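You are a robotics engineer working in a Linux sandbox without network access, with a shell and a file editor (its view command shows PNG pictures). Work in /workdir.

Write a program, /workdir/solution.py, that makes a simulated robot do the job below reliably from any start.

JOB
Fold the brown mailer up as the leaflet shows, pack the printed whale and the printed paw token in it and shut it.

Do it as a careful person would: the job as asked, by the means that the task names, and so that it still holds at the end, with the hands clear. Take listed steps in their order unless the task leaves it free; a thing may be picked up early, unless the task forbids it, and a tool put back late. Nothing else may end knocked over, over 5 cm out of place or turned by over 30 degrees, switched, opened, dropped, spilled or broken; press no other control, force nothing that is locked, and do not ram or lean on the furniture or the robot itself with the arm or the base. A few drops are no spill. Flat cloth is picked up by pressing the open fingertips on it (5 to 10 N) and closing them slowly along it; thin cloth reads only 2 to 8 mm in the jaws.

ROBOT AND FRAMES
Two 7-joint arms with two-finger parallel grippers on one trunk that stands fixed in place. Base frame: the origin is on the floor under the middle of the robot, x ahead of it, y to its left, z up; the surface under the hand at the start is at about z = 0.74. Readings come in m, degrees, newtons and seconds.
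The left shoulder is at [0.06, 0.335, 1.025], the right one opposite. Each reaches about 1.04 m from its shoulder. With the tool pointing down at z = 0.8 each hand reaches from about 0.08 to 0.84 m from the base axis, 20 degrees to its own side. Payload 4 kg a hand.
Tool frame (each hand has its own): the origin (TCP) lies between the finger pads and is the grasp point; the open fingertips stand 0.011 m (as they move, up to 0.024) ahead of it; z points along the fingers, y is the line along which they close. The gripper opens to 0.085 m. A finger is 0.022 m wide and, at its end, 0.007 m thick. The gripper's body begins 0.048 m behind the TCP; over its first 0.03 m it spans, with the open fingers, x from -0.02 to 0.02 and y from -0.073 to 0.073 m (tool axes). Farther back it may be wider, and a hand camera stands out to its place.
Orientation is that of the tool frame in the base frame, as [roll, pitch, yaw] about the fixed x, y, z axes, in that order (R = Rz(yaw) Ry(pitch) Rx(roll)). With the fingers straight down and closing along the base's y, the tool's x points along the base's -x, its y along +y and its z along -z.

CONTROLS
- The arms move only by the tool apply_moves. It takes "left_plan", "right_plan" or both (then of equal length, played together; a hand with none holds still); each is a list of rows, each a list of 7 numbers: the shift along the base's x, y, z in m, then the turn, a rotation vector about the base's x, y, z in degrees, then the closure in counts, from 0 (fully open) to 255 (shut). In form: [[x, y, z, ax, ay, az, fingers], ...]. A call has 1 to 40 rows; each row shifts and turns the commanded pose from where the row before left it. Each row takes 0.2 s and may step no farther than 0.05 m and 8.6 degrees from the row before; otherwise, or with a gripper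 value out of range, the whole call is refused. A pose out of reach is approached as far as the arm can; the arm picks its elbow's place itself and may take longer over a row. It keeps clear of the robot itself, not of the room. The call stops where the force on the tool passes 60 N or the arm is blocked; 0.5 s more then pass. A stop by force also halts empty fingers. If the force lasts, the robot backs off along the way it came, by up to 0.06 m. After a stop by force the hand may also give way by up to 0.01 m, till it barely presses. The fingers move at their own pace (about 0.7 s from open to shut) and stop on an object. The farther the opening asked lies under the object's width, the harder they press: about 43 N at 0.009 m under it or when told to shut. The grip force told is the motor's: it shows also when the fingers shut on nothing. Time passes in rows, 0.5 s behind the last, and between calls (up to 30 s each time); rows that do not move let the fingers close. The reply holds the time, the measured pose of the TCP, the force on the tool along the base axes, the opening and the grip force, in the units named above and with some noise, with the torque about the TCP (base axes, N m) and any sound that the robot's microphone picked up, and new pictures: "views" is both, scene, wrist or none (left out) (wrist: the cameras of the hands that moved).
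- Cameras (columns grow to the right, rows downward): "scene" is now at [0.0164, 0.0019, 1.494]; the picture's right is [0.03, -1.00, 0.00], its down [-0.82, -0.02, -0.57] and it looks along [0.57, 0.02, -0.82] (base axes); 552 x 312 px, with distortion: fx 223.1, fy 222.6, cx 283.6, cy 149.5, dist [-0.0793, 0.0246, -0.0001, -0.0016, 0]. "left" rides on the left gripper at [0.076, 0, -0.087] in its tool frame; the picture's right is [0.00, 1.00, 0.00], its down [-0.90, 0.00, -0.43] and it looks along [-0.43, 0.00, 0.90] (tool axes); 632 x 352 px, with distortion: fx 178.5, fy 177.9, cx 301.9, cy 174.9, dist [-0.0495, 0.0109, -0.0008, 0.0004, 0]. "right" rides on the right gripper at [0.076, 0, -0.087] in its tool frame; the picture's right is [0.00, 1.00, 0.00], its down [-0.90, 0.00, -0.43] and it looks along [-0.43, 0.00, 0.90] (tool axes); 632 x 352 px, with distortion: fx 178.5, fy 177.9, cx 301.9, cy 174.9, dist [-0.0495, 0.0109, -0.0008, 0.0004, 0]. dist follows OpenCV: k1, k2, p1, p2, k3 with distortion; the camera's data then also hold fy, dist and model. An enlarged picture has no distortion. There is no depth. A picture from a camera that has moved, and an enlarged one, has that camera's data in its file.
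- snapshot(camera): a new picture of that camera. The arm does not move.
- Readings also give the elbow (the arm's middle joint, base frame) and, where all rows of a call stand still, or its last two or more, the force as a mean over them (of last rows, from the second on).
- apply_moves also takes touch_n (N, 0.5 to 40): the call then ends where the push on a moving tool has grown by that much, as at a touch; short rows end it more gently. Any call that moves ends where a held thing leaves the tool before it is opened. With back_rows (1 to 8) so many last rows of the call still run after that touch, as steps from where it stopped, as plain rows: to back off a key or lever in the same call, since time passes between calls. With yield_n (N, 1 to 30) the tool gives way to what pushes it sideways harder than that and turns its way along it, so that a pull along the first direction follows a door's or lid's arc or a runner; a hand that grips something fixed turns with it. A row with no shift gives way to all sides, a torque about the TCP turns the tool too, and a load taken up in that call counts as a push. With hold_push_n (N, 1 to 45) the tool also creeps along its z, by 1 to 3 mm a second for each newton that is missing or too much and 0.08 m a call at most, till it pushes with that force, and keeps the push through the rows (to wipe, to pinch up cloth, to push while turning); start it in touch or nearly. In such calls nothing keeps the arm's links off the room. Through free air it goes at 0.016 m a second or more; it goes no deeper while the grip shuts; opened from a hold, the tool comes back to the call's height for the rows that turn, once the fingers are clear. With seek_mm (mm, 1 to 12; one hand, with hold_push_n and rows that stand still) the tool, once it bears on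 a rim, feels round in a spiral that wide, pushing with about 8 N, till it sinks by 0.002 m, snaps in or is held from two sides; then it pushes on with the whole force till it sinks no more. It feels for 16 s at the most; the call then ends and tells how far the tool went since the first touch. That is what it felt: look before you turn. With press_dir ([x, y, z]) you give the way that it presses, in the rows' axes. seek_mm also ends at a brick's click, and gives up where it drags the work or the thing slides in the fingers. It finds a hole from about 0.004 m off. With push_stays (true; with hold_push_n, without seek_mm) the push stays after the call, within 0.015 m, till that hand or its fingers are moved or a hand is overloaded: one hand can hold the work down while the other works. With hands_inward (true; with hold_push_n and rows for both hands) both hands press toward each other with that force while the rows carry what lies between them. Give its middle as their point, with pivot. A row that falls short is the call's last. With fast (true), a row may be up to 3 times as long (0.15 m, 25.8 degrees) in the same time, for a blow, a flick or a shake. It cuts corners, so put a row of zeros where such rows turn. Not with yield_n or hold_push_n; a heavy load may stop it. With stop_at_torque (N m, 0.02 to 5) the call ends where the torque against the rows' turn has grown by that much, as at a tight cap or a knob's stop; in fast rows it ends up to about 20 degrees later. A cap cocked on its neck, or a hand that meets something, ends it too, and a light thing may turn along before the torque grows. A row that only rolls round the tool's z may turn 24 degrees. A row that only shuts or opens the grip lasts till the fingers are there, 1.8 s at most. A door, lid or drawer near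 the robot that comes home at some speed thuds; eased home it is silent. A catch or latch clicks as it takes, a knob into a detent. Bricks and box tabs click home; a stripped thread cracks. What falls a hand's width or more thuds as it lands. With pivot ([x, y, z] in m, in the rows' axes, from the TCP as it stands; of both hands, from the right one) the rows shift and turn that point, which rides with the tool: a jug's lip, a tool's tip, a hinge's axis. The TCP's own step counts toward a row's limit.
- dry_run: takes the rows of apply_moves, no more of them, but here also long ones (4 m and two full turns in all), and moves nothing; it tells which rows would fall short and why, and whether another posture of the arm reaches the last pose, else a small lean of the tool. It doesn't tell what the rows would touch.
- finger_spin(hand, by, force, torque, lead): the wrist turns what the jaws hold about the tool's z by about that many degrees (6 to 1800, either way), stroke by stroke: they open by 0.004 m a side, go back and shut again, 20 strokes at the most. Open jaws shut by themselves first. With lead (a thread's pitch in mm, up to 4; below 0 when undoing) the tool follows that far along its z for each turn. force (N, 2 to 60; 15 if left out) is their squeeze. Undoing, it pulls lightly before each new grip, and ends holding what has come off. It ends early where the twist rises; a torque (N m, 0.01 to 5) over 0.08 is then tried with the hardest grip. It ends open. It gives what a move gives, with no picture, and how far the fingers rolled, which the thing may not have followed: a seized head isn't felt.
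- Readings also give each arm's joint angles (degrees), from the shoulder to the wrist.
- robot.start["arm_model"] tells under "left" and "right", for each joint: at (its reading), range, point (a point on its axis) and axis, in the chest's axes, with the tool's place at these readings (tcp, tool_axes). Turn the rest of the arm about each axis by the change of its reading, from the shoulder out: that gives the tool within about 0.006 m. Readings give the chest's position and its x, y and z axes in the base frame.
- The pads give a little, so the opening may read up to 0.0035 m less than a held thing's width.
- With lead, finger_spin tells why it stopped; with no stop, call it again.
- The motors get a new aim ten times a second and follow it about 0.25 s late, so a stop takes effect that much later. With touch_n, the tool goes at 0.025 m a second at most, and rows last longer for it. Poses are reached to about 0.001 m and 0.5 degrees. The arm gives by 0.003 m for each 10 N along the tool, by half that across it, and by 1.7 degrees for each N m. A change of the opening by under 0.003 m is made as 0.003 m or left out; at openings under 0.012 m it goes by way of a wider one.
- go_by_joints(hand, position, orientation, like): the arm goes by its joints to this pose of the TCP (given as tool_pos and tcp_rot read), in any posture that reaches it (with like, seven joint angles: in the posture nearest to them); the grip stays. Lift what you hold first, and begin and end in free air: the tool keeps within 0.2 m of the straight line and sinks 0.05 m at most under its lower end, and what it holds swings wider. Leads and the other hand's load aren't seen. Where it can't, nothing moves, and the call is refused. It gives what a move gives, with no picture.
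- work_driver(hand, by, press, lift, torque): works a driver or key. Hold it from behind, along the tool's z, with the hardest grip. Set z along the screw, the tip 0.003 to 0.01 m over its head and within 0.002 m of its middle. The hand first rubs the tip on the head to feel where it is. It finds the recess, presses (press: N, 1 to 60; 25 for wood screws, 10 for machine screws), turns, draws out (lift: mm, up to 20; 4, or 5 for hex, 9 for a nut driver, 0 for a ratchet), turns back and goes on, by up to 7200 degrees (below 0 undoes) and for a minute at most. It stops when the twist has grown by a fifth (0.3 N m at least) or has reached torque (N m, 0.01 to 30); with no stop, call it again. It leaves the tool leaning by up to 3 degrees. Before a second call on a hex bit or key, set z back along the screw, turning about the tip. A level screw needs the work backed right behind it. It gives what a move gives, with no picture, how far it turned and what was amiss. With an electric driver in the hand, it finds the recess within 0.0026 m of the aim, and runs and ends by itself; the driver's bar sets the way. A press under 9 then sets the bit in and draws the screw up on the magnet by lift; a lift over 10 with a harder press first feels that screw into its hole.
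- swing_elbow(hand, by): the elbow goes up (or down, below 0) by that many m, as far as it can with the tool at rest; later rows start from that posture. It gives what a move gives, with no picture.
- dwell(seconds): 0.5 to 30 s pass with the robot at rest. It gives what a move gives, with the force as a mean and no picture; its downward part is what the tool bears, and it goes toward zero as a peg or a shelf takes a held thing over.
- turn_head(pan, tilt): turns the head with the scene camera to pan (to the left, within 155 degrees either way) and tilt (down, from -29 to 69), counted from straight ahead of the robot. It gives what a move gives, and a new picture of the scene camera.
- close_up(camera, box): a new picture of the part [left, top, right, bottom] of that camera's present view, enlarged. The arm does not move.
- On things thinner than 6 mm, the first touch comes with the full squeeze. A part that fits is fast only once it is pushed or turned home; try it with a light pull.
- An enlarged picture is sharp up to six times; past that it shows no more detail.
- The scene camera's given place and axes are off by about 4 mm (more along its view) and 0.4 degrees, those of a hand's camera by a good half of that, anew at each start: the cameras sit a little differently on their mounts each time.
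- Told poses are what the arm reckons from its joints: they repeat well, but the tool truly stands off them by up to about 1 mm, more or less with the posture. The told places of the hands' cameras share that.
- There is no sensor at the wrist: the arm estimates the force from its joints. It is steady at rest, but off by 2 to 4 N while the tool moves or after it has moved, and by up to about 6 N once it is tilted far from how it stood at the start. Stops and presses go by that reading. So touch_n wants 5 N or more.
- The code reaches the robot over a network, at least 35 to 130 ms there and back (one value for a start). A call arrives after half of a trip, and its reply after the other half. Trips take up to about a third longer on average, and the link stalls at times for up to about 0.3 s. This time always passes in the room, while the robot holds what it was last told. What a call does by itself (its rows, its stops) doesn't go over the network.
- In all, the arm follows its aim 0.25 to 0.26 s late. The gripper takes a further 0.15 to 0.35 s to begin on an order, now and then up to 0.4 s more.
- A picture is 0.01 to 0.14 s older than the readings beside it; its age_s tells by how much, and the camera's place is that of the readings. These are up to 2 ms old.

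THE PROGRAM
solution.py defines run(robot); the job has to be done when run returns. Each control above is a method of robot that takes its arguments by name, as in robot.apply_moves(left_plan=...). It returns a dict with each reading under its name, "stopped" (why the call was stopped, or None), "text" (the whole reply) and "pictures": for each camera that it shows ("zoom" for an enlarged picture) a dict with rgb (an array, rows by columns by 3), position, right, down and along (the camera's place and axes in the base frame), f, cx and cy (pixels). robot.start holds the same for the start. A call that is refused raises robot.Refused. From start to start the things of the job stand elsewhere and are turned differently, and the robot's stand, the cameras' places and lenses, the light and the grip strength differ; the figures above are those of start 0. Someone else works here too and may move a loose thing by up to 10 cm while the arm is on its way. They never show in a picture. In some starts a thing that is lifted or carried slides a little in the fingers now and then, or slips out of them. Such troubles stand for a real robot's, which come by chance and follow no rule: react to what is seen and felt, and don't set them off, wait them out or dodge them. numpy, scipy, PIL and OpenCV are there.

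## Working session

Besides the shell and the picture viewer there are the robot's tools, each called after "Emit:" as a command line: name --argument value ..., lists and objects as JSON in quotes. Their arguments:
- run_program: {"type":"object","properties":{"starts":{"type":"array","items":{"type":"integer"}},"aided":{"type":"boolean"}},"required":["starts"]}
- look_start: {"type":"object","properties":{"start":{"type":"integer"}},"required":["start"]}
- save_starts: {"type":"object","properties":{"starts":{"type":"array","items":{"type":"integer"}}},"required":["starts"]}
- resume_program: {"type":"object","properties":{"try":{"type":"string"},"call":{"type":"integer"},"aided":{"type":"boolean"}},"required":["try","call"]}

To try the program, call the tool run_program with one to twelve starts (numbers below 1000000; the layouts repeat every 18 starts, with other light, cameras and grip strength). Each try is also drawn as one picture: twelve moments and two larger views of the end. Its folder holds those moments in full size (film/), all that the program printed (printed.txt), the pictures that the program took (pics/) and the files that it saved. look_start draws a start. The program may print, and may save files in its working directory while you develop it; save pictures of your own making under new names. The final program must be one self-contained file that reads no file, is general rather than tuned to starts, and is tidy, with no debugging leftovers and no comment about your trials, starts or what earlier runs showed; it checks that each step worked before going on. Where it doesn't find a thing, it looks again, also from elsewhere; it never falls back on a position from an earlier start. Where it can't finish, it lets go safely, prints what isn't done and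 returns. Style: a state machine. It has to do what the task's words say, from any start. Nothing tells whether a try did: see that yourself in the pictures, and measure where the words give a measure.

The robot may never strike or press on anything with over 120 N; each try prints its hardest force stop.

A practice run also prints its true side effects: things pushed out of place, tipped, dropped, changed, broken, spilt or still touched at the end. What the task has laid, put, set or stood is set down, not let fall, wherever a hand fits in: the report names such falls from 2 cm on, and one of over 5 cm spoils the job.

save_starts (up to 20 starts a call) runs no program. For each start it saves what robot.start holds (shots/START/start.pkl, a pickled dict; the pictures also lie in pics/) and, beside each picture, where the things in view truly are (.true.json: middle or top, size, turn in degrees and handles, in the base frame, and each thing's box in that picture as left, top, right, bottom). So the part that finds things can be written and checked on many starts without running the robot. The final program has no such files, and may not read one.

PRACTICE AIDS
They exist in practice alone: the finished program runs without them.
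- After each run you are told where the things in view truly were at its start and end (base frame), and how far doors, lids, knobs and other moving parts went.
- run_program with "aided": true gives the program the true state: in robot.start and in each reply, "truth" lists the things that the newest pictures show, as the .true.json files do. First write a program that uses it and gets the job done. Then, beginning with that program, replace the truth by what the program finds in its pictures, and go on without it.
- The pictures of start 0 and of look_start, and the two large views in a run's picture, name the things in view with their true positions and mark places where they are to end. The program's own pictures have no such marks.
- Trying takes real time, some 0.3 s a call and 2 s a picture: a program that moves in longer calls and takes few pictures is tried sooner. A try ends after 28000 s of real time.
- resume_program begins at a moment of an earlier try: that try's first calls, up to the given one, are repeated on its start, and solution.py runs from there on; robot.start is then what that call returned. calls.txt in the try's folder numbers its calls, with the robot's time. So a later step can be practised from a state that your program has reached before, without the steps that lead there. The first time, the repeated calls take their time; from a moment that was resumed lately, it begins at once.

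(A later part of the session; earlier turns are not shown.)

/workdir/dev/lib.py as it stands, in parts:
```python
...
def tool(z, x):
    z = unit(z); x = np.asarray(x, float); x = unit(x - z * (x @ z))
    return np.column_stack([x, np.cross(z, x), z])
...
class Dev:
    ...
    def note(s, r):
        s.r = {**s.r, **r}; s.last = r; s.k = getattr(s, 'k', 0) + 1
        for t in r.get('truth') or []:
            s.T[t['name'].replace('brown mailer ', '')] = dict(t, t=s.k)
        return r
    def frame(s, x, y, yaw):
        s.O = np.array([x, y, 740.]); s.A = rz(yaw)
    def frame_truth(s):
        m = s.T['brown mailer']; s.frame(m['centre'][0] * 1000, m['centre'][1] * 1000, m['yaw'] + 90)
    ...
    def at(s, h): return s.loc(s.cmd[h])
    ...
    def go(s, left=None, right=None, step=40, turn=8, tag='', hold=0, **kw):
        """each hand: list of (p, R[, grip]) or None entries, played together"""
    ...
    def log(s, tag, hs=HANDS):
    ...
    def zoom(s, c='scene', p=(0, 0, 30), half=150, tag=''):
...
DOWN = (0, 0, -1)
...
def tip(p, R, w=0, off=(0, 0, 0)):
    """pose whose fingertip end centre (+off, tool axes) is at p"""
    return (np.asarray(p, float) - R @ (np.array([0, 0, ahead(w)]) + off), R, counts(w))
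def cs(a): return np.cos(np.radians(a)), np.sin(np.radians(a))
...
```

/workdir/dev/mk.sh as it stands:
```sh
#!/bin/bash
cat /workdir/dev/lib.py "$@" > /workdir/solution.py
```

Emit:
run_program --starts '[0]' --aided true

```text
start 0: the program ran to its end; ended at 64 s after 28 calls; force stops 0; side effects: order box is still touched; picture: runs/012_start0/film.png
truly, at the start (base frame, m): brown mailer middle [0.54, -0.032, 0.741], turned -79.0 degrees; printed whale middle [0.546, 0.302, 0.748], turned 154.0 degrees; brown mailer inside top [0.544, -0.031, 0.743], turned -79.0 degrees; printed paw token middle [0.565, -0.351, 0.748], turned -108.0 degrees; brown mailer left inner wall middle [0.506, 0.142, 0.741], turned to -0.0 degrees (shut 90.0, open 0.0); brown mailer right front ear middle [0.484, -0.146, 0.741], turned to -0.0 degrees (shut 90.0, open 0.0); brown mailer right inner wall middle [0.575, -0.206, 0.741], turned to -0.0 degrees (shut 90.0, open 0.0); brown mailer right wall top middle [0.569, -0.175, 0.741], turned to -0.0 degrees (shut 90.0, open 0.0); brown mailer left wall top middle [0.512, 0.111, 0.741], turned to -0.0 degrees (shut 90.0, open 0.0); brown mailer left front ear middle [0.445, 0.052, 0.741], turned to -0.0 degrees (shut 90.0, open 0.0); brown mailer right outer wall middle [0.562, -0.143, 0.741], turned to -0.0 degrees (shut 90.0, open 0.0); brown mailer left outer wall middle [0.518, 0.079, 0.741], turned to -0.0 degrees (shut 90.0, open 0.0); brown mailer left back ear middle [0.596, 0.082, 0.741], turned to 0.0 degrees (shut 90.0, open 0.0); brown mailer right back ear middle [0.635, -0.116, 0.741], turned to 0.0 degrees (shut 90.0, open 0.0); brown mailer front wall middle [0.464, -0.047, 0.741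], turned to 0.0 degrees (shut 90.0, open 0.0); shipping box middle [0.688, -0.338, 0.77], turned 87.0 degrees
truly, at the end (base frame, m): brown mailer middle [0.465, -0.029, 0.741], turned -83.0 degrees; printed whale middle [0.546, 0.302, 0.748], turned 154.0 degrees; brown mailer inside top [0.469, -0.029, 0.743], turned -83.0 degrees; printed paw token middle [0.565, -0.351, 0.748], turned -108.0 degrees; brown mailer front wall middle [0.388, -0.039, 0.741], turned to -0.0 degrees (shut 90.0, open 0.0); brown mailer left outer wall middle [0.451, 0.083, 0.742], turned to 0.4 degrees (shut 90.0, open 0.0); brown mailer right front ear middle [0.402, -0.139, 0.742], turned to 1.4 degrees (shut 90.0, open 0.0); brown mailer left front ear middle [0.376, 0.061, 0.742], turned to 0.7 degrees (shut 90.0, open 0.0); brown mailer left back ear middle [0.529, 0.081, 0.742], turned to 0.4 degrees (shut 90.0, open 0.0); brown mailer left wall top middle [0.447, 0.115, 0.742], turned to 0.0 degrees (shut 90.0, open 0.0); brown mailer back wall middle [0.543, -0.019, 0.742], turned to 0.1 degrees (shut 90.0, open 0.0); brown mailer left inner wall middle [0.443, 0.147, 0.742], turned to 0.0 degrees (shut 90.0, open 0.0); brown mailer right outer wall middle [0.48, -0.141, 0.742], turned to 0.0 degrees (shut 90.0, open 0.0); brown mailer right wall top middle [0.484, -0.174, 0.742], turned to -0.0 degrees (shut 90.0, open 0.0); brown mailer left lid wing middle [0.608, 0.083, 0.742], turned to 0.3 degrees (shut 90.0, open 0.0); brown mailer lid middle [0.62, -0.009, 0.742], turned to -0.0 degrees (shut 90.0, open 0.0)
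truly, parts that move: brown mailer left inner wall turns from 90 (shut) to 0 (open) degrees: -0 at the start, -0 to -0 on the way, 0 at the end; brown mailer right front ear turns from 90 (shut) to 0 (open) degrees: -0 at the start, -0 to 2 on the way, 1.4 at the end; brown mailer right inner wall turns from 90 (shut) to 0 (open) degrees: -0 at the start, -0 to -0 on the way, -0 at the end; brown mailer right wall top turns from 90 (shut) to 0 (open) degrees: -0 at the start, -0 to -0 on the way, -0 at the end; brown mailer left wall top turns from 90 (shut) to 0 (open) degrees: -0 at the start, -0 to -0 on the way, 0 at the end; brown mailer left front ear turns from 90 (shut) to 0 (open) degrees: -0 at the start, -0 to 0.7 on the way, 0.7 at the end; brown mailer right outer wall turns from 90 (shut) to 0 (open) degrees: -0 at the start, -0 to -0 on the way, 0 at the end; brown mailer left outer wall turns from 90 (shut) to 0 (open) degrees: -0 at the start, -0 to 0.4 on the way, 0.4 at the end
] yaw 7.0 tilt 0
#15 t28 to 20 | R [-127.   -76.9  127.4] e[0. 0. 0.] 0.0d F[-0.1 -0.3  0.2] w0.0 || right hand out of reach, approached as far as the arm can: row 1 (row 1: joint 4 at its end (1 is at the shoulder); short by 0.022 m and 4.0 degrees)  >  | M [0. 0. 1.] yaw 7.0 tilt 0
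#16 t29   back | R [-124.9  -72.8  118.7] e[0. 0. 0.] 0.0d F[ 0.1  1.4 -0.3] w0.0 || right hand out of reach, approached as far as the arm can: row 1 (row 1: joint 4 at its end (1 is at the shoulder); short by 0.029 m and 6.0 degrees)  >  | M [0. 0. 1.] yaw 7.0 tilt 0
#17 t30 to 30 | R [-123.3  -68.6  110.4] e[0. 0. 0.] 0.0d F[ 1.4  1.  -0.4] w0.0 || right hand out of reach, approached as far as the arm can: row 1 (row 1: joint 4 at its end (1 is at the shoulder); short by 0.02 m and 3.0 degrees)  >  | M [0. 0. 1.] yaw 7.0 tilt 0
#18 t33   back | R [-113.9  -34.7   21. ] e[ 4.1  0.3 22.3] 2.6d F[-2.9 -6.7 50.8] w0.0  > BW=0.5 FW=-2.7 LBE=0.3 LFE=0.6 LOW=0.3 RFE=1.9 | M [0. 0. 2.] yaw 7.0 tilt 1
#19 t36 to 45 | R [-102.2  -34.6   43.2] e[-0.1  0.4 -0.4] 0.2d F[-0.2  0.6 -0.1] w0.0  > LBE=0.3 LFE=0.6 LOW=0.3 RFE=1.4 | M [0. 0. 1.] yaw 7.0 tilt 0
#20 t38   back | R [-114.9  -34.6   20.8] e[ 3.1  0.4 22.1] 2.5d F[-3.1 -4.7 52.7] w0.0  > BW=0.7 FW=-3.6 LBE=0.3 LFE=0.7 LLW=0.3 LOW=0.4 RFE=2.0 | M [0. 0. 3.] yaw 7.0 tilt 1
#21 t42 to 60 | R [-92.2 -35.3  51.1] e[ 0.3 -0.3 -0.5] 0.3d F[-1.2  0.3 -1.1] w0.0  > LBE=0.4 LFE=0.7 LLW=0.3 LOW=0.4 RFE=1.4 | M [0. 0. 1.] yaw 7.0 tilt 0
#22 t44   back | R [-114.4  -35.1   21.7] e[ 3.6 -0.1 14.8] 1.9d F[ 3.1 -2.6 34. ] w0.0  > LBE=0.4 LFE=0.7 LLW=0.3 LOW=0.4 RFE=1.4 | M [0. 0. 2.] yaw 7.0 tilt 0
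#23 t48 to 90 | R [-71.4 -35.5  57.4] e[ 0.1 -0.5 -0.7] 0.2d F[-0.7 -0.7  0.6] w0.0  > LBE=0.4 LFE=0.7 LLW=0.3 LOW=0.4 RFE=1.4 | M [0. 0. 1.] yaw 7.0 tilt 0
#24 t50   back | R [-108.4  -34.7   35.7] e[-0.   0.3  0.1] 0.2d F[ 0.9 -0.7  1.5] w0.0  > LBE=0.4 LFE=0.7 LLW=0.3 LOW=0.4 RFE=1.4 | M [0. 0. 1.] yaw 7.0 tilt 0
#25 t54 to 120 | R [-50.1 -35.4  52.6] e[-0.1 -0.4 -0.5] 0.4d F[ 0.4  1.3 -0.1] w0.0  > LBE=0.4 LFE=0.7 LOW=0.4 RFE=1.4 | M [0. 0. 1.] yaw 7.0 tilt 0
#26 t57   back | R [-89.2 -35.1  53. ] e[ 0.  -0.1 -0.4] 0.3d F[0.2 1.  0.7] w0.0  > LBE=0.4 LFE=0.7 LLW=0.3 LOW=0.4 RFE=1.4 | M [0. 0. 1.] yaw 7.0 tilt 0
#27 t63 wait | R [-89.  -35.   53.2] e[ 0.2 -0.  -0.2] 0.2d F[0.3 0.9 0.5] w0.0  > LBE=0.4 LFE=0.7 LLW=0.3 LOW=0.4 RFE=1.4 | M [0. 0. 1.] yaw 7.0 tilt 0
#28 zoom scene   > LBE=0.4 LFE=0.7 LLW=0.3 LOW=0.4 RFE=1.4 | M [0. 0. 1.] yaw 7.0 tilt 0
```

```bash
cd /workdir; head -14 runs/012_start0/printed.txt | cut -c1-330
```

```text
#1 t2 over | L [ 10.9  -1.1 110.3] e[ 0.9 -1.1 -0.4] 0.2d F[1.1 2.7 0. ] w85.3 | R [-124.8 -224.3  224.4] e[0.2 0.7 0.2] 0.2d F[ 1.2 -0.1  1.4] w0.0
#2 t4 low | L [10.1 -0.  20.5] e[ 0.1 -0.  -0.2] 0.1d F[1.8 1.7 0.3] w85.3
#3 t6 touch card | L [10.3 -0.7 14.6] e[0. 0. 0.] 0.0d F[0.8 1.9 0.3] w85.3 STOP touch
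#4 t7 press | L [10.3 -0.9 14.4] e[ 0.1 -0.2  2.8] 0.0d F[-0.6  3.1  4.3] w85.3
#5 t10 slide | L [11.7 -1.  14.2] e[ 1.4 -0.3  2.6] 0.4d F[2.  2.4 6.2] w85.7  >  | M [34. -9.  1.] yaw 7.0 tilt 0
#7 t15 over | L [-0.3 55.8 79.4] e[-0.3  1.2  0. ] 0.3d F[0.1 1.7 1.3] w0.0  >  | M [0. 0. 2.] yaw 7.0 tilt 0
#9 t18 touch card | L [-1.  55.2 29.6] e[0. 0. 0.] 0.0d F[0.5 3.7 3.4] w0.0 STOP touch  >  | M [0. 0. 1.] yaw 7.0 tilt 0
#10 t20 hold | L [-1.  55.4 28.5] e[0. 0. 0.] 0.0d F[-2.7  8.1 30.1] w0.0  >  | M [0. 0. 1.] yaw 7.0 tilt 0
#11 t26 turn | R [-131.   -88.6  147.8] e[0. 0. 0.] 0.0d F[1.6 0.2 0.6] w0.0 || right hand out of reach, approached as far as the arm can: row 10 (row 10: joint 4 at its end (1 is at the shoulder); short by 0.008 m and 3.0 degrees)  >  | M [0. 0. 1.] yaw 7.0 tilt 0
#12 t26 under | R [-130.   -85.4  141.7] e[0. 0. 0.] 0.0d F[1.3 0.4 1. ] w0.0 || right hand out of reach, approached as far as the arm can: row 1 (row 1: joint 4 at its end (1 is at the shoulder); short by 0.008 m and 1.0 degrees)  >  | M [0. 0. 1.] yaw 7.0 tilt 0
#13 zoom scene   >  | M [0. 0. 1.] yaw 7.0 tilt 0
#14 t27 to 10 | R [-129.1  -82.3  136.5] e[0. 0. 0.] 0.0d F[ 0.8  1.6 -0.8] w0.0 || right hand out of reach, approached as far as the arm can: row 1 (row 1: joint 4 at its end (1 is at the shoulder); short by 0.031 m and 5.0 degrees)  >  | M [0. 0. 1.] yaw 7.0 tilt 0
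#15 t28 to 20 | R [-127.   -76.9  127.4] e[0. 0. 0.] 0.0d F[-0.1 -0.3  0.2] w0.0 || right hand out of reach, approached as far as the arm can: row 1 (row 1: joint 4 at its end (1 is at the shoulder); short by 0.022 m and 4.0 degrees)  >  | M [0. 0. 1.] yaw 7.0 tilt 0
#16 t29   back | R [-124.9  -72.8  118.7] e[0. 0. 0.] 0.0d F[ 0.1  1.4 -0.3] w0.0 || right hand out of reach, approached as far as the arm can: row 1 (row 1: joint 4 at its end (1 is at the shoulder); short by 0.029 m and 6.0 degrees)  >  | M [0. 0. 1.] yaw 7.0 tilt 0
```

```bash
cd /workdir; python3 -c "import mujoco" 2>&1 | tail -1; pip list 2>/dev/null | head -40 | tr '\n' ' ' | tr -s ' '; which gcc g++ cc; cat > dev/kin.py <<'EOF'
import pickle, numpy as np
from scipy.spatial.transform import Rotation as Rot
S = pickle.load(open('/workdir/shots/0/start.pkl', 'rb')); AM = S['arm_model']; CH = np.array(S['chest position'])
def _R(a, t):
    K = np.array([[0, -a[2], a[1]], [a[2], 0, -a[0]], [-a[1], a[0], 0]]); return np.eye(3) + np.sin(t) * K + (1 - np.cos(t)) * K @ K
M = {h: dict(q0=np.radians(m['at']), lim=np.radians(m['range']), P=np.array(m['point']) + CH, A=np.array(m['axis']) / np.linalg.norm(m['axis'], axis=1)[:, None], tcp=np.array(m['tcp']) + CH, R=np.array(m['tool_axes']).T) for h, m in AM.items()}
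def fk(h, q):
    m = M[h]; R = np.eye(3); t = np.zeros(3); P = []; A = []
    for i in range(7):
        P.append(R @ m['P'][i] + t); A.append(R @ m['A'][i])
        Ri = _R(m['A'][i], q[i] - m['q0'][i]); t = t + R @ (m['P'][i] - Ri @ m['P'][i]); R = R @ Ri
    return R @ m['tcp'] + t, R @ m['R'], np.array(P), np.array(A)
def ik(h, p, R, q, it=60, w=0.03):
    lim = M[h]['lim']; mid = lim.mean(1); half = (lim[:, 1] - lim[:, 0]) / 2
    for k in range(it):
        pp, RR, P, A = fk(h, q)
        e = np.r_[p - pp, Rot.from_matrix(R @ RR.T).as_rotvec() * 0.3]
        J = np.vstack([np.cross(A, pp - P).T, A.T * 0.3]); Ji = J.T @ np.linalg.inv(J @ J.T + 1e-4 * np.eye(6))
        x = (q - mid) / half
        dq = Ji @ e + (np.eye(7) - Ji @ J) @ (-w * 6 * x ** 5) * (k < it - 8)
        q = np.clip(q + dq * min(1, 0.3 / (np.abs(dq).max() + 1e-9)), lim[:, 0], lim[:, 1])
        if w == 0 and np.linalg.norm(e) < 1e-4: break
    return q, np.linalg.norm(e) * 1000
def margin(h, q):
    lim = M[h]['lim']; m = np.degrees(np.minimum(q - lim[:, 0], lim[:, 1] - q)); return m.min(), int(m.argmin()) + 1
EOF
cat > dev/e9.py <<'EOF'
def run(robot):
    d = Dev(robot); d.frame_truth(); d.verbose=False
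    V = tool(DOWN,(-1,0,0))
    d.go(left=tip((10,0,100),V,85), right=tip((-60,-225,200),V))
    d.go(left=tip((10,0,10),V,85), hold=1)
    d.go(left=tip((10,0,-4),V,85), step=3, hold=1, tag='press')
    p=d.at('left')
    d.frame(428,-20,0); d.verbose=True
    d.go(left=p, step=10, turn=2, hold=1, tag='slide', views='scene')
    d.go(left=tip((10,0,40),V,85))
    d.frame_truth()
    HL = tool((0,-0.6,-0.8), (0,-1,0))
    d.go(left=tip((0,40,60),HL,0),hold=2)
    d.go(left=tip((0,40,14),HL,0))
    d.go(left=tip((0,40,-5),HL,0), step=1, touch_n=6)
    d.go(left=(None,None), hold=8, hold_push_n=30, press_dir=[0,0,-1], push_stays=True, tag='hold')
    phi=60; c,s=cs(phi); R=tool((c,0,-s),(0,1,0)); up=np.array((s,0,c)); zf=R[:,2]
    def P(th,back=0):
        c2,s2=cs(th); e=np.array((-c2,0,s2)); n=np.array((s2,0,c2)); H=np.array((-49,-25,1.5))
        q = H+58.5*e-1.5*n+16*zf if th<phi else H+42.5*e-1.5*n
        return tip(q-7*up-(back,0,0),R,0)
    d.go(right=tip((-120,-100,60),tool(DOWN,(0,1,0))),tag='turn')
    d.go(right=tip((-130,-25,25),R),tag='turn')
    d.go(right=[P(-3,15),P(-3)],tag='under',step=15)
    d.zoom('scene',(-40,0,20),150)
    last=-3
    for th in (10,20,30,45,60,90,120):
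        d.go(right=[P(a) for a in np.linspace(last,th,int((th-last)/6)+2)[1:]],tag=f'to {th}',hold=2)
        if th>=20:
            last=max(-3,th-55)
            d.go(right=[P(a) for a in np.linspace(th,last,8)[1:]],tag=f'  back',hold=2)
        else: last=th
    d.go(right=(None,None),hold=30,tag='wait')
    d.zoom('scene',(-40,0,20),150)
EOF
dev/mk.sh dev/e9.py
```

```text
which: no gcc in (/usr/local/sbin:/usr/local/bin:/usr/sbin:/usr/bin:/sbin:/bin)
which: no g++ in (/usr/local/sbin:/usr/local/bin:/usr/sbin:/usr/bin:/sbin:/bin)
which: no cc in (/usr/local/sbin:/usr/local/bin:/usr/sbin:/usr/bin:/sbin:/bin)
```

Emit:
run_program --starts '[0]' --aided true

```text
start 0: the program ran to its end; ended at 68 s after 28 calls; force stops 0; side effects: order box is still touched; order box front is still touched; picture: runs/013_start0/film.png
truly, at the start (base frame, m): brown mailer middle [0.54, -0.032, 0.741], turned -79.0 degrees; printed whale middle [0.546, 0.302, 0.748], turned 154.0 degrees; brown mailer inside top [0.544, -0.031, 0.743], turned -79.0 degrees; printed paw token middle [0.565, -0.351, 0.748], turned -108.0 degrees; brown mailer left inner wall middle [0.506, 0.142, 0.741], turned to -0.0 degrees (shut 90.0, open 0.0); brown mailer right front ear middle [0.484, -0.146, 0.741], turned to -0.0 degrees (shut 90.0, open 0.0); brown mailer right inner wall middle [0.575, -0.206, 0.741], turned to -0.0 degrees (shut 90.0, open 0.0); brown mailer right wall top middle [0.569, -0.175, 0.741], turned to -0.0 degrees (shut 90.0, open 0.0); brown mailer left wall top middle [0.512, 0.111, 0.741], turned to -0.0 degrees (shut 90.0, open 0.0); brown mailer left front ear middle [0.445, 0.052, 0.741], turned to -0.0 degrees (shut 90.0,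 open 0.0); brown mailer right outer wall middle [0.562, -0.143, 0.741], turned to -0.0 degrees (shut 90.0, open 0.0); brown mailer left outer wall middle [0.518, 0.079, 0.741], turned to -0.0 degrees (shut 90.0, open 0.0); brown mailer left back ear middle [0.596, 0.082, 0.741], turned to 0.0 degrees (shut 90.0, open 0.0); brown mailer right back ear middle [0.635, -0.116, 0.741], turned to 0.0 degrees (shut 90.0, open 0.0); brown mailer front wall middle [0.464, -0.047, 0.741], turned to 0.0 degrees (shut 90.0, open 0.0); shipping box middle [0.688, -0.338, 0.77], turned 87.0 degrees
truly, at the end (base frame, m): brown mailer middle [0.451, -0.027, 0.741], turned -83.0 degrees; printed whale middle [0.546, 0.302, 0.748], turned 154.0 degrees; brown mailer inside top [0.455, -0.027, 0.743], turned -83.0 degrees; printed paw token middle [0.565, -0.351, 0.748], turned -108.0 degrees; brown mailer front wall middle [0.387, -0.034, 0.766], turned to 58.2 degrees (shut 90.0, open 0.0); brown mailer left outer wall middle [0.438, 0.085, 0.742], turned to 0.0 degrees (shut 90.0, open 0.0); brown mailer left front ear middle [0.375, 0.066, 0.765], turned to -2.8 degrees (shut 90.0, open 0.0); brown mailer left back ear middle [0.515, 0.082, 0.742], turned to 0.0 degrees (shut 90.0, open 0.0); brown mailer left wall top middle [0.434, 0.118, 0.742], turned to -0.0 degrees (shut 90.0, open 0.0); brown mailer right front ear middle [0.399, -0.135, 0.765], turned to 0.0 degrees (shut 90.0, open 0.0); brown mailer back wall middle [0.529, -0.018, 0.741], turned to 0.0 degrees (shut 90.0, open 0.0); brown mailer left inner wall middle [0.43, 0.15, 0.742], turned to -0.0 degrees (shut 90.0, open 0.0); brown mailer right outer wall middle [0.464, -0.139, 0.742], turned to 0.0 degrees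 (shut 90.0, open 0.0); brown mailer left lid wing middle [0.594, 0.084, 0.742], turned to 0.0 degrees (shut 90.0, open 0.0); brown mailer lid middle [0.605, -0.009, 0.742], turned to -0.0 degrees (shut 90.0, open 0.0); brown mailer right wall top middle [0.468, -0.172, 0.742], turned to 0.0 degrees (shut 90.0, open 0.0)
truly, parts that move: brown mailer left inner wall turns from 90 (shut) to 0 (open) degrees: -0 at the start, -0 to -0 on the way, -0 at the end; brown mailer right front ear turns from 90 (shut) to 0 (open) degrees: -0 at the start, -0 to -0 on the way, 0 at the end; brown mailer right inner wall turns from 90 (shut) to 0 (open) degrees: -0 at the start, -0 to -0 on the way, -0 at the end; brown mailer right wall top turns from 90 (shut) to 0 (open) degrees: -0 at the start, -0 to -0 on the way, 0 at the end; brown mailer left wall top turns from 90 (shut) to 0 (open) degrees: -0 at the start, -0 to -0 on the way, -0 at the end; brown mailer left front ear turns from 90 (shut) to 0 (open) degrees: -0 at the start, -15.2 to -0 on the way, -2.8 at the end; brown mailer right outer wall turns from 90 (shut) to 0 (open) degrees: -0 at the start, -0 to -0 on the way, 0 at the end; brown mailer left outer wall turns from 90 (shut) to 0 (open) degrees: -0 at the start, -0 to -0 on the way, 0 at the end
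 >  | M [0. 0. 1.] yaw 1.0 tilt 0
#9 t19 hold | L [-0.6 54.2 28.7] e[0. 0. 0.] 0.0d F[-2.4  9.3 29.1] w0.0  >  | M [0. 0. 1.] yaw 1.0 tilt 0
#10 t22 turn | R [-120.6 -100.6   84.2] e[-0.6 -0.6 -0. ] 0.3d F[ 1.1 -1.8  1.7] w0.0  >  | M [0. 0. 1.] yaw 1.0 tilt 0
#11 t26 turn | R [-142.7  -25.5   45.9] e[-0.6 -0.5 -0.1] 0.3d F[-0.2  0.   2. ] w0.0  >  | M [ 1. -0.  1.] yaw 1.0 tilt 0
#12 t28 under | R [-120.5  -25.5   -0.3] e[-2.9 -0.5 -0.9] 0.5d F[-6.2  1.  -1.3] w0.0  > FW=0.5 | M [ 1. -0.  1.] yaw 2.0 tilt 0
#13 zoom scene   > FW=0.5 | M [ 1. -0.  1.] yaw 2.0 tilt 0
#14 t29 to 10 | R [-119.   -25.8   12.1] e[-1.9 -0.8 -1.7] 0.5d F[-3.9  1.3 -3.2] w0.0  > FW=12.6 | M [ 1. -0.  1.] yaw 2.0 tilt 0
#15 t31 to 20 | R [-116.7  -25.5   21.4] e[-2.  -0.5 -2.3] 0.6d F[-3.6 -0.1 -3.9] w0.0  > FW=21.3 | M [ 1. -0.  1.] yaw 2.0 tilt 0
#16 t33   back | R [-117.9  -25.3   -0.2] e[-0.3 -0.3 -0.8] 0.2d F[0.  0.5 2.1] w0.0  > FW=7.2 | M [ 2. -1.  1.] yaw 2.0 tilt 0
#17 t35 to 30 | R [-111.7  -25.9   32. ] e[-1.1 -0.9 -1.1] 0.2d F[-3.3 -0.7 -2.4] w0.0  > FW=32.4 | M [ 2. -1.  1.] yaw 2.0 tilt 0
#18 t38   back | R [-118.1  -24.7    0.6] e[-0.6  0.3  0. ] 0.2d F[-0.6  1.   2.3] w0.0  > FW=13.0 | M [ 2. -1.  1.] yaw 2.0 tilt 0
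#19 t40 to 45 | R [-102.1  -24.8   44.8] e[-0.5  0.2 -0.6] 0.2d F[-3.4  1.7 -1.7] w0.0  > FW=47.6 | M [ 2. -1.  1.] yaw 2.0 tilt 0
#20 t43   back | R [-118.1  -25.3   -0.7] e[-0.5 -0.3 -1.3] 0.2d F[0.4 1.4 1.4] w0.0  > FW=21.3 | M [ 2. -1.  1.] yaw 2.0 tilt 0
#21 t46 to 60 | R [-90.5 -24.9  54.3] e[-0.8  0.1 -0.7] 0.2d F[-4.  -0.4 -3.2] w0.0  > FW=62.1 | M [ 2. -1.  1.] yaw 2.0 tilt 0
#22 t48   back | R [-118.4  -25.     8.3] e[-0.8 -0.  -0.4] 0.2d F[ 0.2 -1.   1. ] w0.0  > FW=29.0 | M [ 2. -1.  1.] yaw 2.0 tilt 0
#23 t52 to 90 | R [-70.2 -24.7  60.9] e[-1.6  0.3 -0.6] 0.2d F[-4.8  0.9 -1.9] w0.0  > FW=85.0 | M [ 2. -1.  1.] yaw 2.0 tilt 0
#24 t55   back | R [-108.4  -25.2   36.6] e[-0.4 -0.2 -0.9] 0.2d F[ 1.5  0.4 -1.1] w0.0  > FW=41.9 | M [ 2. -1.  1.] yaw 2.0 tilt 0
#25 t59 to 120 | R [-51.1 -25.   59.3] e[-3.9 -0.   2.8] 0.3d F[-11.   -1.3   7.1] w0.0  > FW=97.5 LFE=-15.2 | M [10.  -0.2  1. ] yaw 7.0 tilt 0
#26 t61   back | R [-86.8 -24.4  56.9] e[-0.3  0.6  0. ] 0.2d F[-0.4  0.5  0.4] w0.0  > FW=58.8 LFE=-2.8 | M [10.  -0.2  1. ] yaw 7.0 tilt 0
#27 t68 wait | R [-87.2 -24.4  56. ] e[-0.7  0.6 -0.9] 0.2d F[0.3 0.2 0.1] w0.0  > FW=58.2 LFE=-2.8 | M [10.  -0.2  1. ] yaw 7.0 tilt 0
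#28 zoom scene   > FW=58.2 LFE=-2.8 | M [10.  -0.2  1. ] yaw 7.0 tilt 0
```

```bash
cd /workdir; head -5 runs/013_start0/printed.txt | cut -c1-200; cat > dev/e10.py <<'EOF'
def run(robot):
    d = Dev(robot); d.frame_truth(); d.verbose=False
    V = tool(DOWN,(-1,0,0))
    d.go(left=tip((10,0,100),V,85), right=tip((-60,-225,200),V))
    d.go(left=tip((10,0,10),V,85), hold=1)
    d.go(left=tip((10,0,-4),V,85), step=3, hold=1, tag='press')
    p=d.at('left')
    d.frame(412,-20,0); d.verbose=True
    d.go(left=p, step=10, turn=2, hold=1, tag='slide', views='scene')
    d.go(left=tip((10,0,40),V,85))
    d.frame_truth()
    HL = tool((-0.3,-0.4,-0.86), (0,-1,0))
    d.go(left=tip((35,0,60),HL,0),hold=2)
    d.go(left=tip((35,0,14),HL,0))
    d.go(left=tip((35,0,-5),HL,0), step=1, touch_n=6)
    d.go(left=(None,None), hold=8, hold_push_n=35, press_dir=[0,0,-1], push_stays=True, tag='hold')
    phi=60; c,s=cs(phi); R=tool((c,0,-s),(0,1,0)); up=np.array((s,0,c)); zf=R[:,2]
    def P(th,back=0):
        c2,s2=cs(th); e=np.array((-c2,0,s2)); n=np.array((s2,0,c2)); H=np.array((-49,-25,1.5))
        q = H+58.5*e-1.5*n+16*zf if th<phi else H+42.5*e-1.5*n
        return tip(q-7*up-(back,0,0),R,0)
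    d.go(right=tip((-120,-100,60),tool(DOWN,(0,1,0))))
    d.go(right=tip((-130,-25,25),R))
    d.go(right=[P(-3,15),P(-3)],tag='under',step=15)
    d.zoom('scene',(-40,0,20),150)
    last=-3
    for th,wait in ((90,0),(90,0),(90,30),(120,0),(140,0),(155,0),(170,0)):
        d.go(right=[P(a) for a in np.linspace(last,th,int((th-last)/8)+2)[1:]],tag=f'to {th}',hold=2)
        if wait: d.note(robot.dwell(seconds=wait)); d.n+=1; d.log('dwelt',['right'])
        last=th*0.5-15
        d.go(right=[P(a) for a in np.linspace(th,last,8)[1:]],tag=f'  back',hold=2)
    d.note(robot.dwell(seconds=30)); d.n+=1; d.log('dwelt',['right'])
    d.zoom('scene',(-40,0,20),150)
EOF
dev/mk.sh dev/e10.py
```

```text
#3 t5 press | L [10.1 -1.4 14.4] e[ 0.1 -1.4  7.7] 0.4d F[-2.7  4.3 13.6] w85.7
#4 t8 slide | L [14.  -1.9 11.7] e[ 4.  -1.9  5. ] 0.7d F[3.2 3.1 9.4] w87.1  >  | M [15. -7.  1.] yaw 1.0 tilt 0
#5 t9  | L [10.1 -1.  50.1] e[0. 0. 0.] 0.0d F[1.8 1.5 1.1] w85.3 STOP stopped in row 2 (left hand): the held thing left the tool; the commanded pose is now the measured one  >  | M [13. -7.  1.] yaw 
#8 t16  | L [-0.6 54.7 29.6] e[0. 0. 0.] 0.0d F[1.6 5.6 3.5] w0.0 STOP touch  >  | M [0. 0. 1.] yaw 1.0 tilt 0
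#9 t19 hold | L [-0.6 54.2 28.7] e[0. 0. 0.] 0.0d F[-2.4  9.3 29.1] w0.0  >  | M [0. 0. 1.] yaw 1.0 tilt 0
```

Emit:
run_program --starts '[0]' --aided true

```text
start 0: the program ran to its end; ended at 132 s after 30 calls; force stops 0; side effects: order box is still touched; picture: runs/014_start0/film.png
truly, at the start (base frame, m): brown mailer middle [0.54, -0.032, 0.741], turned -79.0 degrees; printed whale middle [0.546, 0.302, 0.748], turned 154.0 degrees; brown mailer inside top [0.544, -0.031, 0.743], turned -79.0 degrees; printed paw token middle [0.565, -0.351, 0.748], turned -108.0 degrees; brown mailer left inner wall middle [0.506, 0.142, 0.741], turned to -0.0 degrees (shut 90.0, open 0.0); brown mailer right front ear middle [0.484, -0.146, 0.741], turned to -0.0 degrees (shut 90.0, open 0.0); brown mailer right inner wall middle [0.575, -0.206, 0.741], turned to -0.0 degrees (shut 90.0, open 0.0); brown mailer right wall top middle [0.569, -0.175, 0.741], turned to -0.0 degrees (shut 90.0, open 0.0); brown mailer left wall top middle [0.512, 0.111, 0.741], turned to -0.0 degrees (shut 90.0, open 0.0); brown mailer left front ear middle [0.445, 0.052, 0.741], turned to -0.0 degrees (shut 90.0, open 0.0); brown mailer right outer wall middle [0.562, -0.143, 0.741], turned to -0.0 degrees (shut 90.0, open 0.0); brown mailer left outer wall middle [0.518, 0.079, 0.741], turned to -0.0 degrees (shut 90.0, open 0.0); brown mailer left back ear middle [0.596, 0.082, 0.741], turned to 0.0 degrees (shut 90.0, open 0.0); brown mailer right back ear middle [0.635, -0.116, 0.741], turned to 0.0 degrees (shut 90.0, open 0.0); brown mailer front wall middle [0.464, -0.047, 0.741], turned to 0.0 degrees (shut 90.0, open 0.0); shipping box middle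 [0.688, -0.338, 0.77], turned 87.0 degrees
truly, at the end (base frame, m): brown mailer middle [0.432, -0.028, 0.741], turned -88.0 degrees; printed whale middle [0.546, 0.302, 0.748], turned 154.0 degrees; brown mailer inside top [0.436, -0.028, 0.743], turned -88.0 degrees; printed paw token middle [0.565, -0.351, 0.748], turned -108.0 degrees; brown mailer back wall middle [0.51, -0.026, 0.742], turned to 0.1 degrees (shut 90.0, open 0.0); brown mailer front wall middle [0.379, -0.03, 0.77], turned to 82.8 degrees (shut 90.0, open 0.0); brown mailer right front ear middle [0.372, -0.129, 0.768], turned to -30.3 degrees (shut 90.0, open 0.0); brown mailer left back ear middle [0.505, 0.075, 0.742], turned to 0.0 degrees (shut 90.0, open 0.0); brown mailer left outer wall middle [0.428, 0.085, 0.742], turned to 0.0 degrees (shut 90.0, open 0.0); brown mailer lid middle [0.587, -0.023, 0.742], turned to -0.0 degrees (shut 90.0, open 0.0); brown mailer right back ear middle [0.512, -0.127, 0.742], turned to 0.1 degrees (shut 90.0, open 0.0); brown mailer left front ear middle [0.365, 0.068, 0.768], turned to -30.3 degrees (shut 90.0, open 0.0); brown mailer right outer wall middle [0.435, -0.141, 0.742], turned to 0.0 degrees (shut 90.0, open 0.0); brown mailer left lid wing middle [0.584, 0.07, 0.742], turned to 0.0 degrees (shut 90.0, open 0.0); brown mailer left wall top middle [0.427, 0.117, 0.742], turned to -0.0 degrees (shut 90.0, open 0.0); brown mailer right lid wing middle [0.59, -0.116, 0.742], turned to 0.0 degrees (shut 90.0, open 0.0)
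truly, parts that move: brown mailer left inner wall turns from 90 (shut) to 0 (open) degrees: -0 at the start, -0 to -0 on the way, 0 at the end; brown mailer right front ear turns from 90 (shut) to 0 (open) degrees: -0 at the start, -47.5 to 0.1 on the way, -30.3 at the end; brown mailer right inner wall turns from 90 (shut) to 0 (open) degrees: -0 at the start, -0 to -0 on the way, -0 at the end; brown mailer right wall top turns from 90 (shut) to 0 (open) degrees: -0 at the start, -0 to -0 on the way, -0 at the end; brown mailer left wall top turns from 90 (shut) to 0 (open) degrees: -0 at the start, -0 to -0 on the way, -0 at the end; brown mailer left front ear turns from 90 (shut) to 0 (open) degrees: -0 at the start, -47.5 to 0.1 on the way, -30.3 at the end; brown mailer right outer wall turns from 90 (shut) to 0 (open) degrees: -0 at the start, -0 to 0.6 on the way, 0 at the end; brown mailer left outer wall turns from 90 (shut) to 0 (open) degrees: -0 at the start, -0 to 0.5 on the way, 0 at the end
7 | M [-0. -1.  1.] yaw 2.0 tilt 0
#14 t34 to 90 | R [-70.5 -27.   59.2] e[-1.8 -2.  -2.3] 0.4d F[-3.4  0.  -1.9] w0.0  > FW=86.7 LOW=0.5 ROW=0.6 | M [ 1. -1.  2.] yaw 2.0 tilt 0
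#15 t36   back | R [-111.7  -26.1   32.6] e[-1.1 -1.1 -0.5] 0.4d F[0.7 1.4 1.2] w0.0  > FW=42.5 LOW=0.5 ROW=0.6 | M [ 1. -1.  1.] yaw 2.0 tilt 0
#16 t39 to 90 | R [-69.5 -26.5  60.7] e[-0.8 -1.5 -0.8] 0.4d F[-2.7  0.2  0. ] w0.0  > FW=87.4 LOW=0.5 ROW=0.6 | M [ 1. -1.  1.] yaw 2.0 tilt 0
#17 t41   back | R [-111.6  -26.4   32.5] e[-1.  -1.4 -0.6] 0.4d F[-1.   0.7 -0.1] w0.0  > FW=45.1 LOW=0.5 ROW=0.6 | M [ 1. -1.  1.] yaw 2.0 tilt 0
#18 t44 to 90 | R [-69.5 -26.7  60.7] e[-0.8 -1.7 -0.8] 0.4d F[-2.3  1.5 -0.5] w0.0  > FW=87.5 LOW=0.5 ROW=0.6 | M [ 1. -1.  1.] yaw 2.0 tilt 0
#19 t74 dwelt | R [-69.5 -26.8  60.7] e[-0.8 -1.8 -0.8] 0.4d F[-1.6  0.4  0. ] w0.0  > FW=86.8 LOW=0.5 ROW=0.6 | M [ 1.9 -2.1  1. ] yaw 2.0 tilt 0
#20 t77   back | R [-111.3  -26.1   32.4] e[-0.7 -1.1 -0.7] 0.4d F[0.7 0.6 1.8] w0.0  > FW=50.2 LOW=0.5 ROW=0.6 | M [ 1.9 -2.1  1. ] yaw 2.0 tilt 0
#21 t80 to 120 | R [-48.4 -26.   57.4] e[-1.2 -1.   0.9] 0.4d F[-4.5 -0.6  1.7] w0.0  > FW=112.9 LOW=0.5 ROW=0.6 | M [ 1.9 -2.1  1. ] yaw 2.0 tilt 0
#22 t82   back | R [-102.1  -26.5   44.8] e[-0.5 -1.5 -0.6] 0.4d F[-0.7  1.5  1.6] w0.0  > FW=57.2 LOW=0.5 ROW=0.6 | M [ 1.9 -2.1  1. ] yaw 2.0 tilt 0
#23 t86 to 140 | R [-35.3 -26.1  48.7] e[ 0.3 -1.1  1.2] 0.5d F[-2.7 -0.2  5. ] w0.0  > FW=134.8 LFE=-1.0 RFE=-1.0 | M [ 1.9 -2.1  1. ] yaw 2.0 tilt 0
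#24 t88   back | R [-94.2 -26.3  52. ] e[-0.2 -1.3 -0.2] 0.4d F[0.2 0.7 2.3] w0.0  > FW=69.0 LFE=-1.1 RFE=-1.1 | M [ 1.9 -2.1  1. ] yaw 2.0 tilt 0
#25 t92 to 155 | R [-31.8 -25.6  43.8] e[-2.5 -0.6  5.5] 0.3d F[-6.8 -0.7 13.5] w0.0  > FW=143.4 LFE=-17.9 RFE=-17.9 | M [ 1.9 -2.1  1. ] yaw 2.0 tilt 0
#26 t94   back | R [-88.8 -26.2  55.5] e[-0.6 -1.2 -0.5] 0.4d F[-0.1  0.7  0.4] w0.0  > FW=75.9 LFE=-5.3 RFE=-5.3 | M [ 1.9 -2.1  1. ] yaw 2.0 tilt 0
#27 t98 to 170 | R [-28.9 -25.9  38.6] e[-3.3 -0.9 10.8] 0.6d F[-11.4  -3.9  25.8] w0.0  > FW=153.0 LFE=-47.5 RFE=-47.5 | M [ 1.9 -2.1  1. ] yaw 2.0 tilt 0
#28 t101   back | R [-83.5 -25.9  58.3] e[-0.3 -0.9 -0.1] 0.4d F[ 0.1 -1.7  2.3] w0.0  > FW=82.8 LFE=-30.3 RFE=-30.3 | M [ 1.9 -2.1  1. ] yaw 2.0 tilt 0
#29 t132 dwelt | R [-83.5 -26.   58.3] e[-0.3 -1.  -0.1] 0.4d F[-0.1 -1.9  2.5] w0.0  > FW=82.8 LFE=-30.3 RFE=-30.3 | M [ 2.9 -2.1  1. ] yaw 2.0 tilt 0
#30 zoom scene   > FW=82.8 LFE=-30.3 RFE=-30.3 | M [ 2.9 -2.1  1. ] yaw 2.0 tilt 0
```

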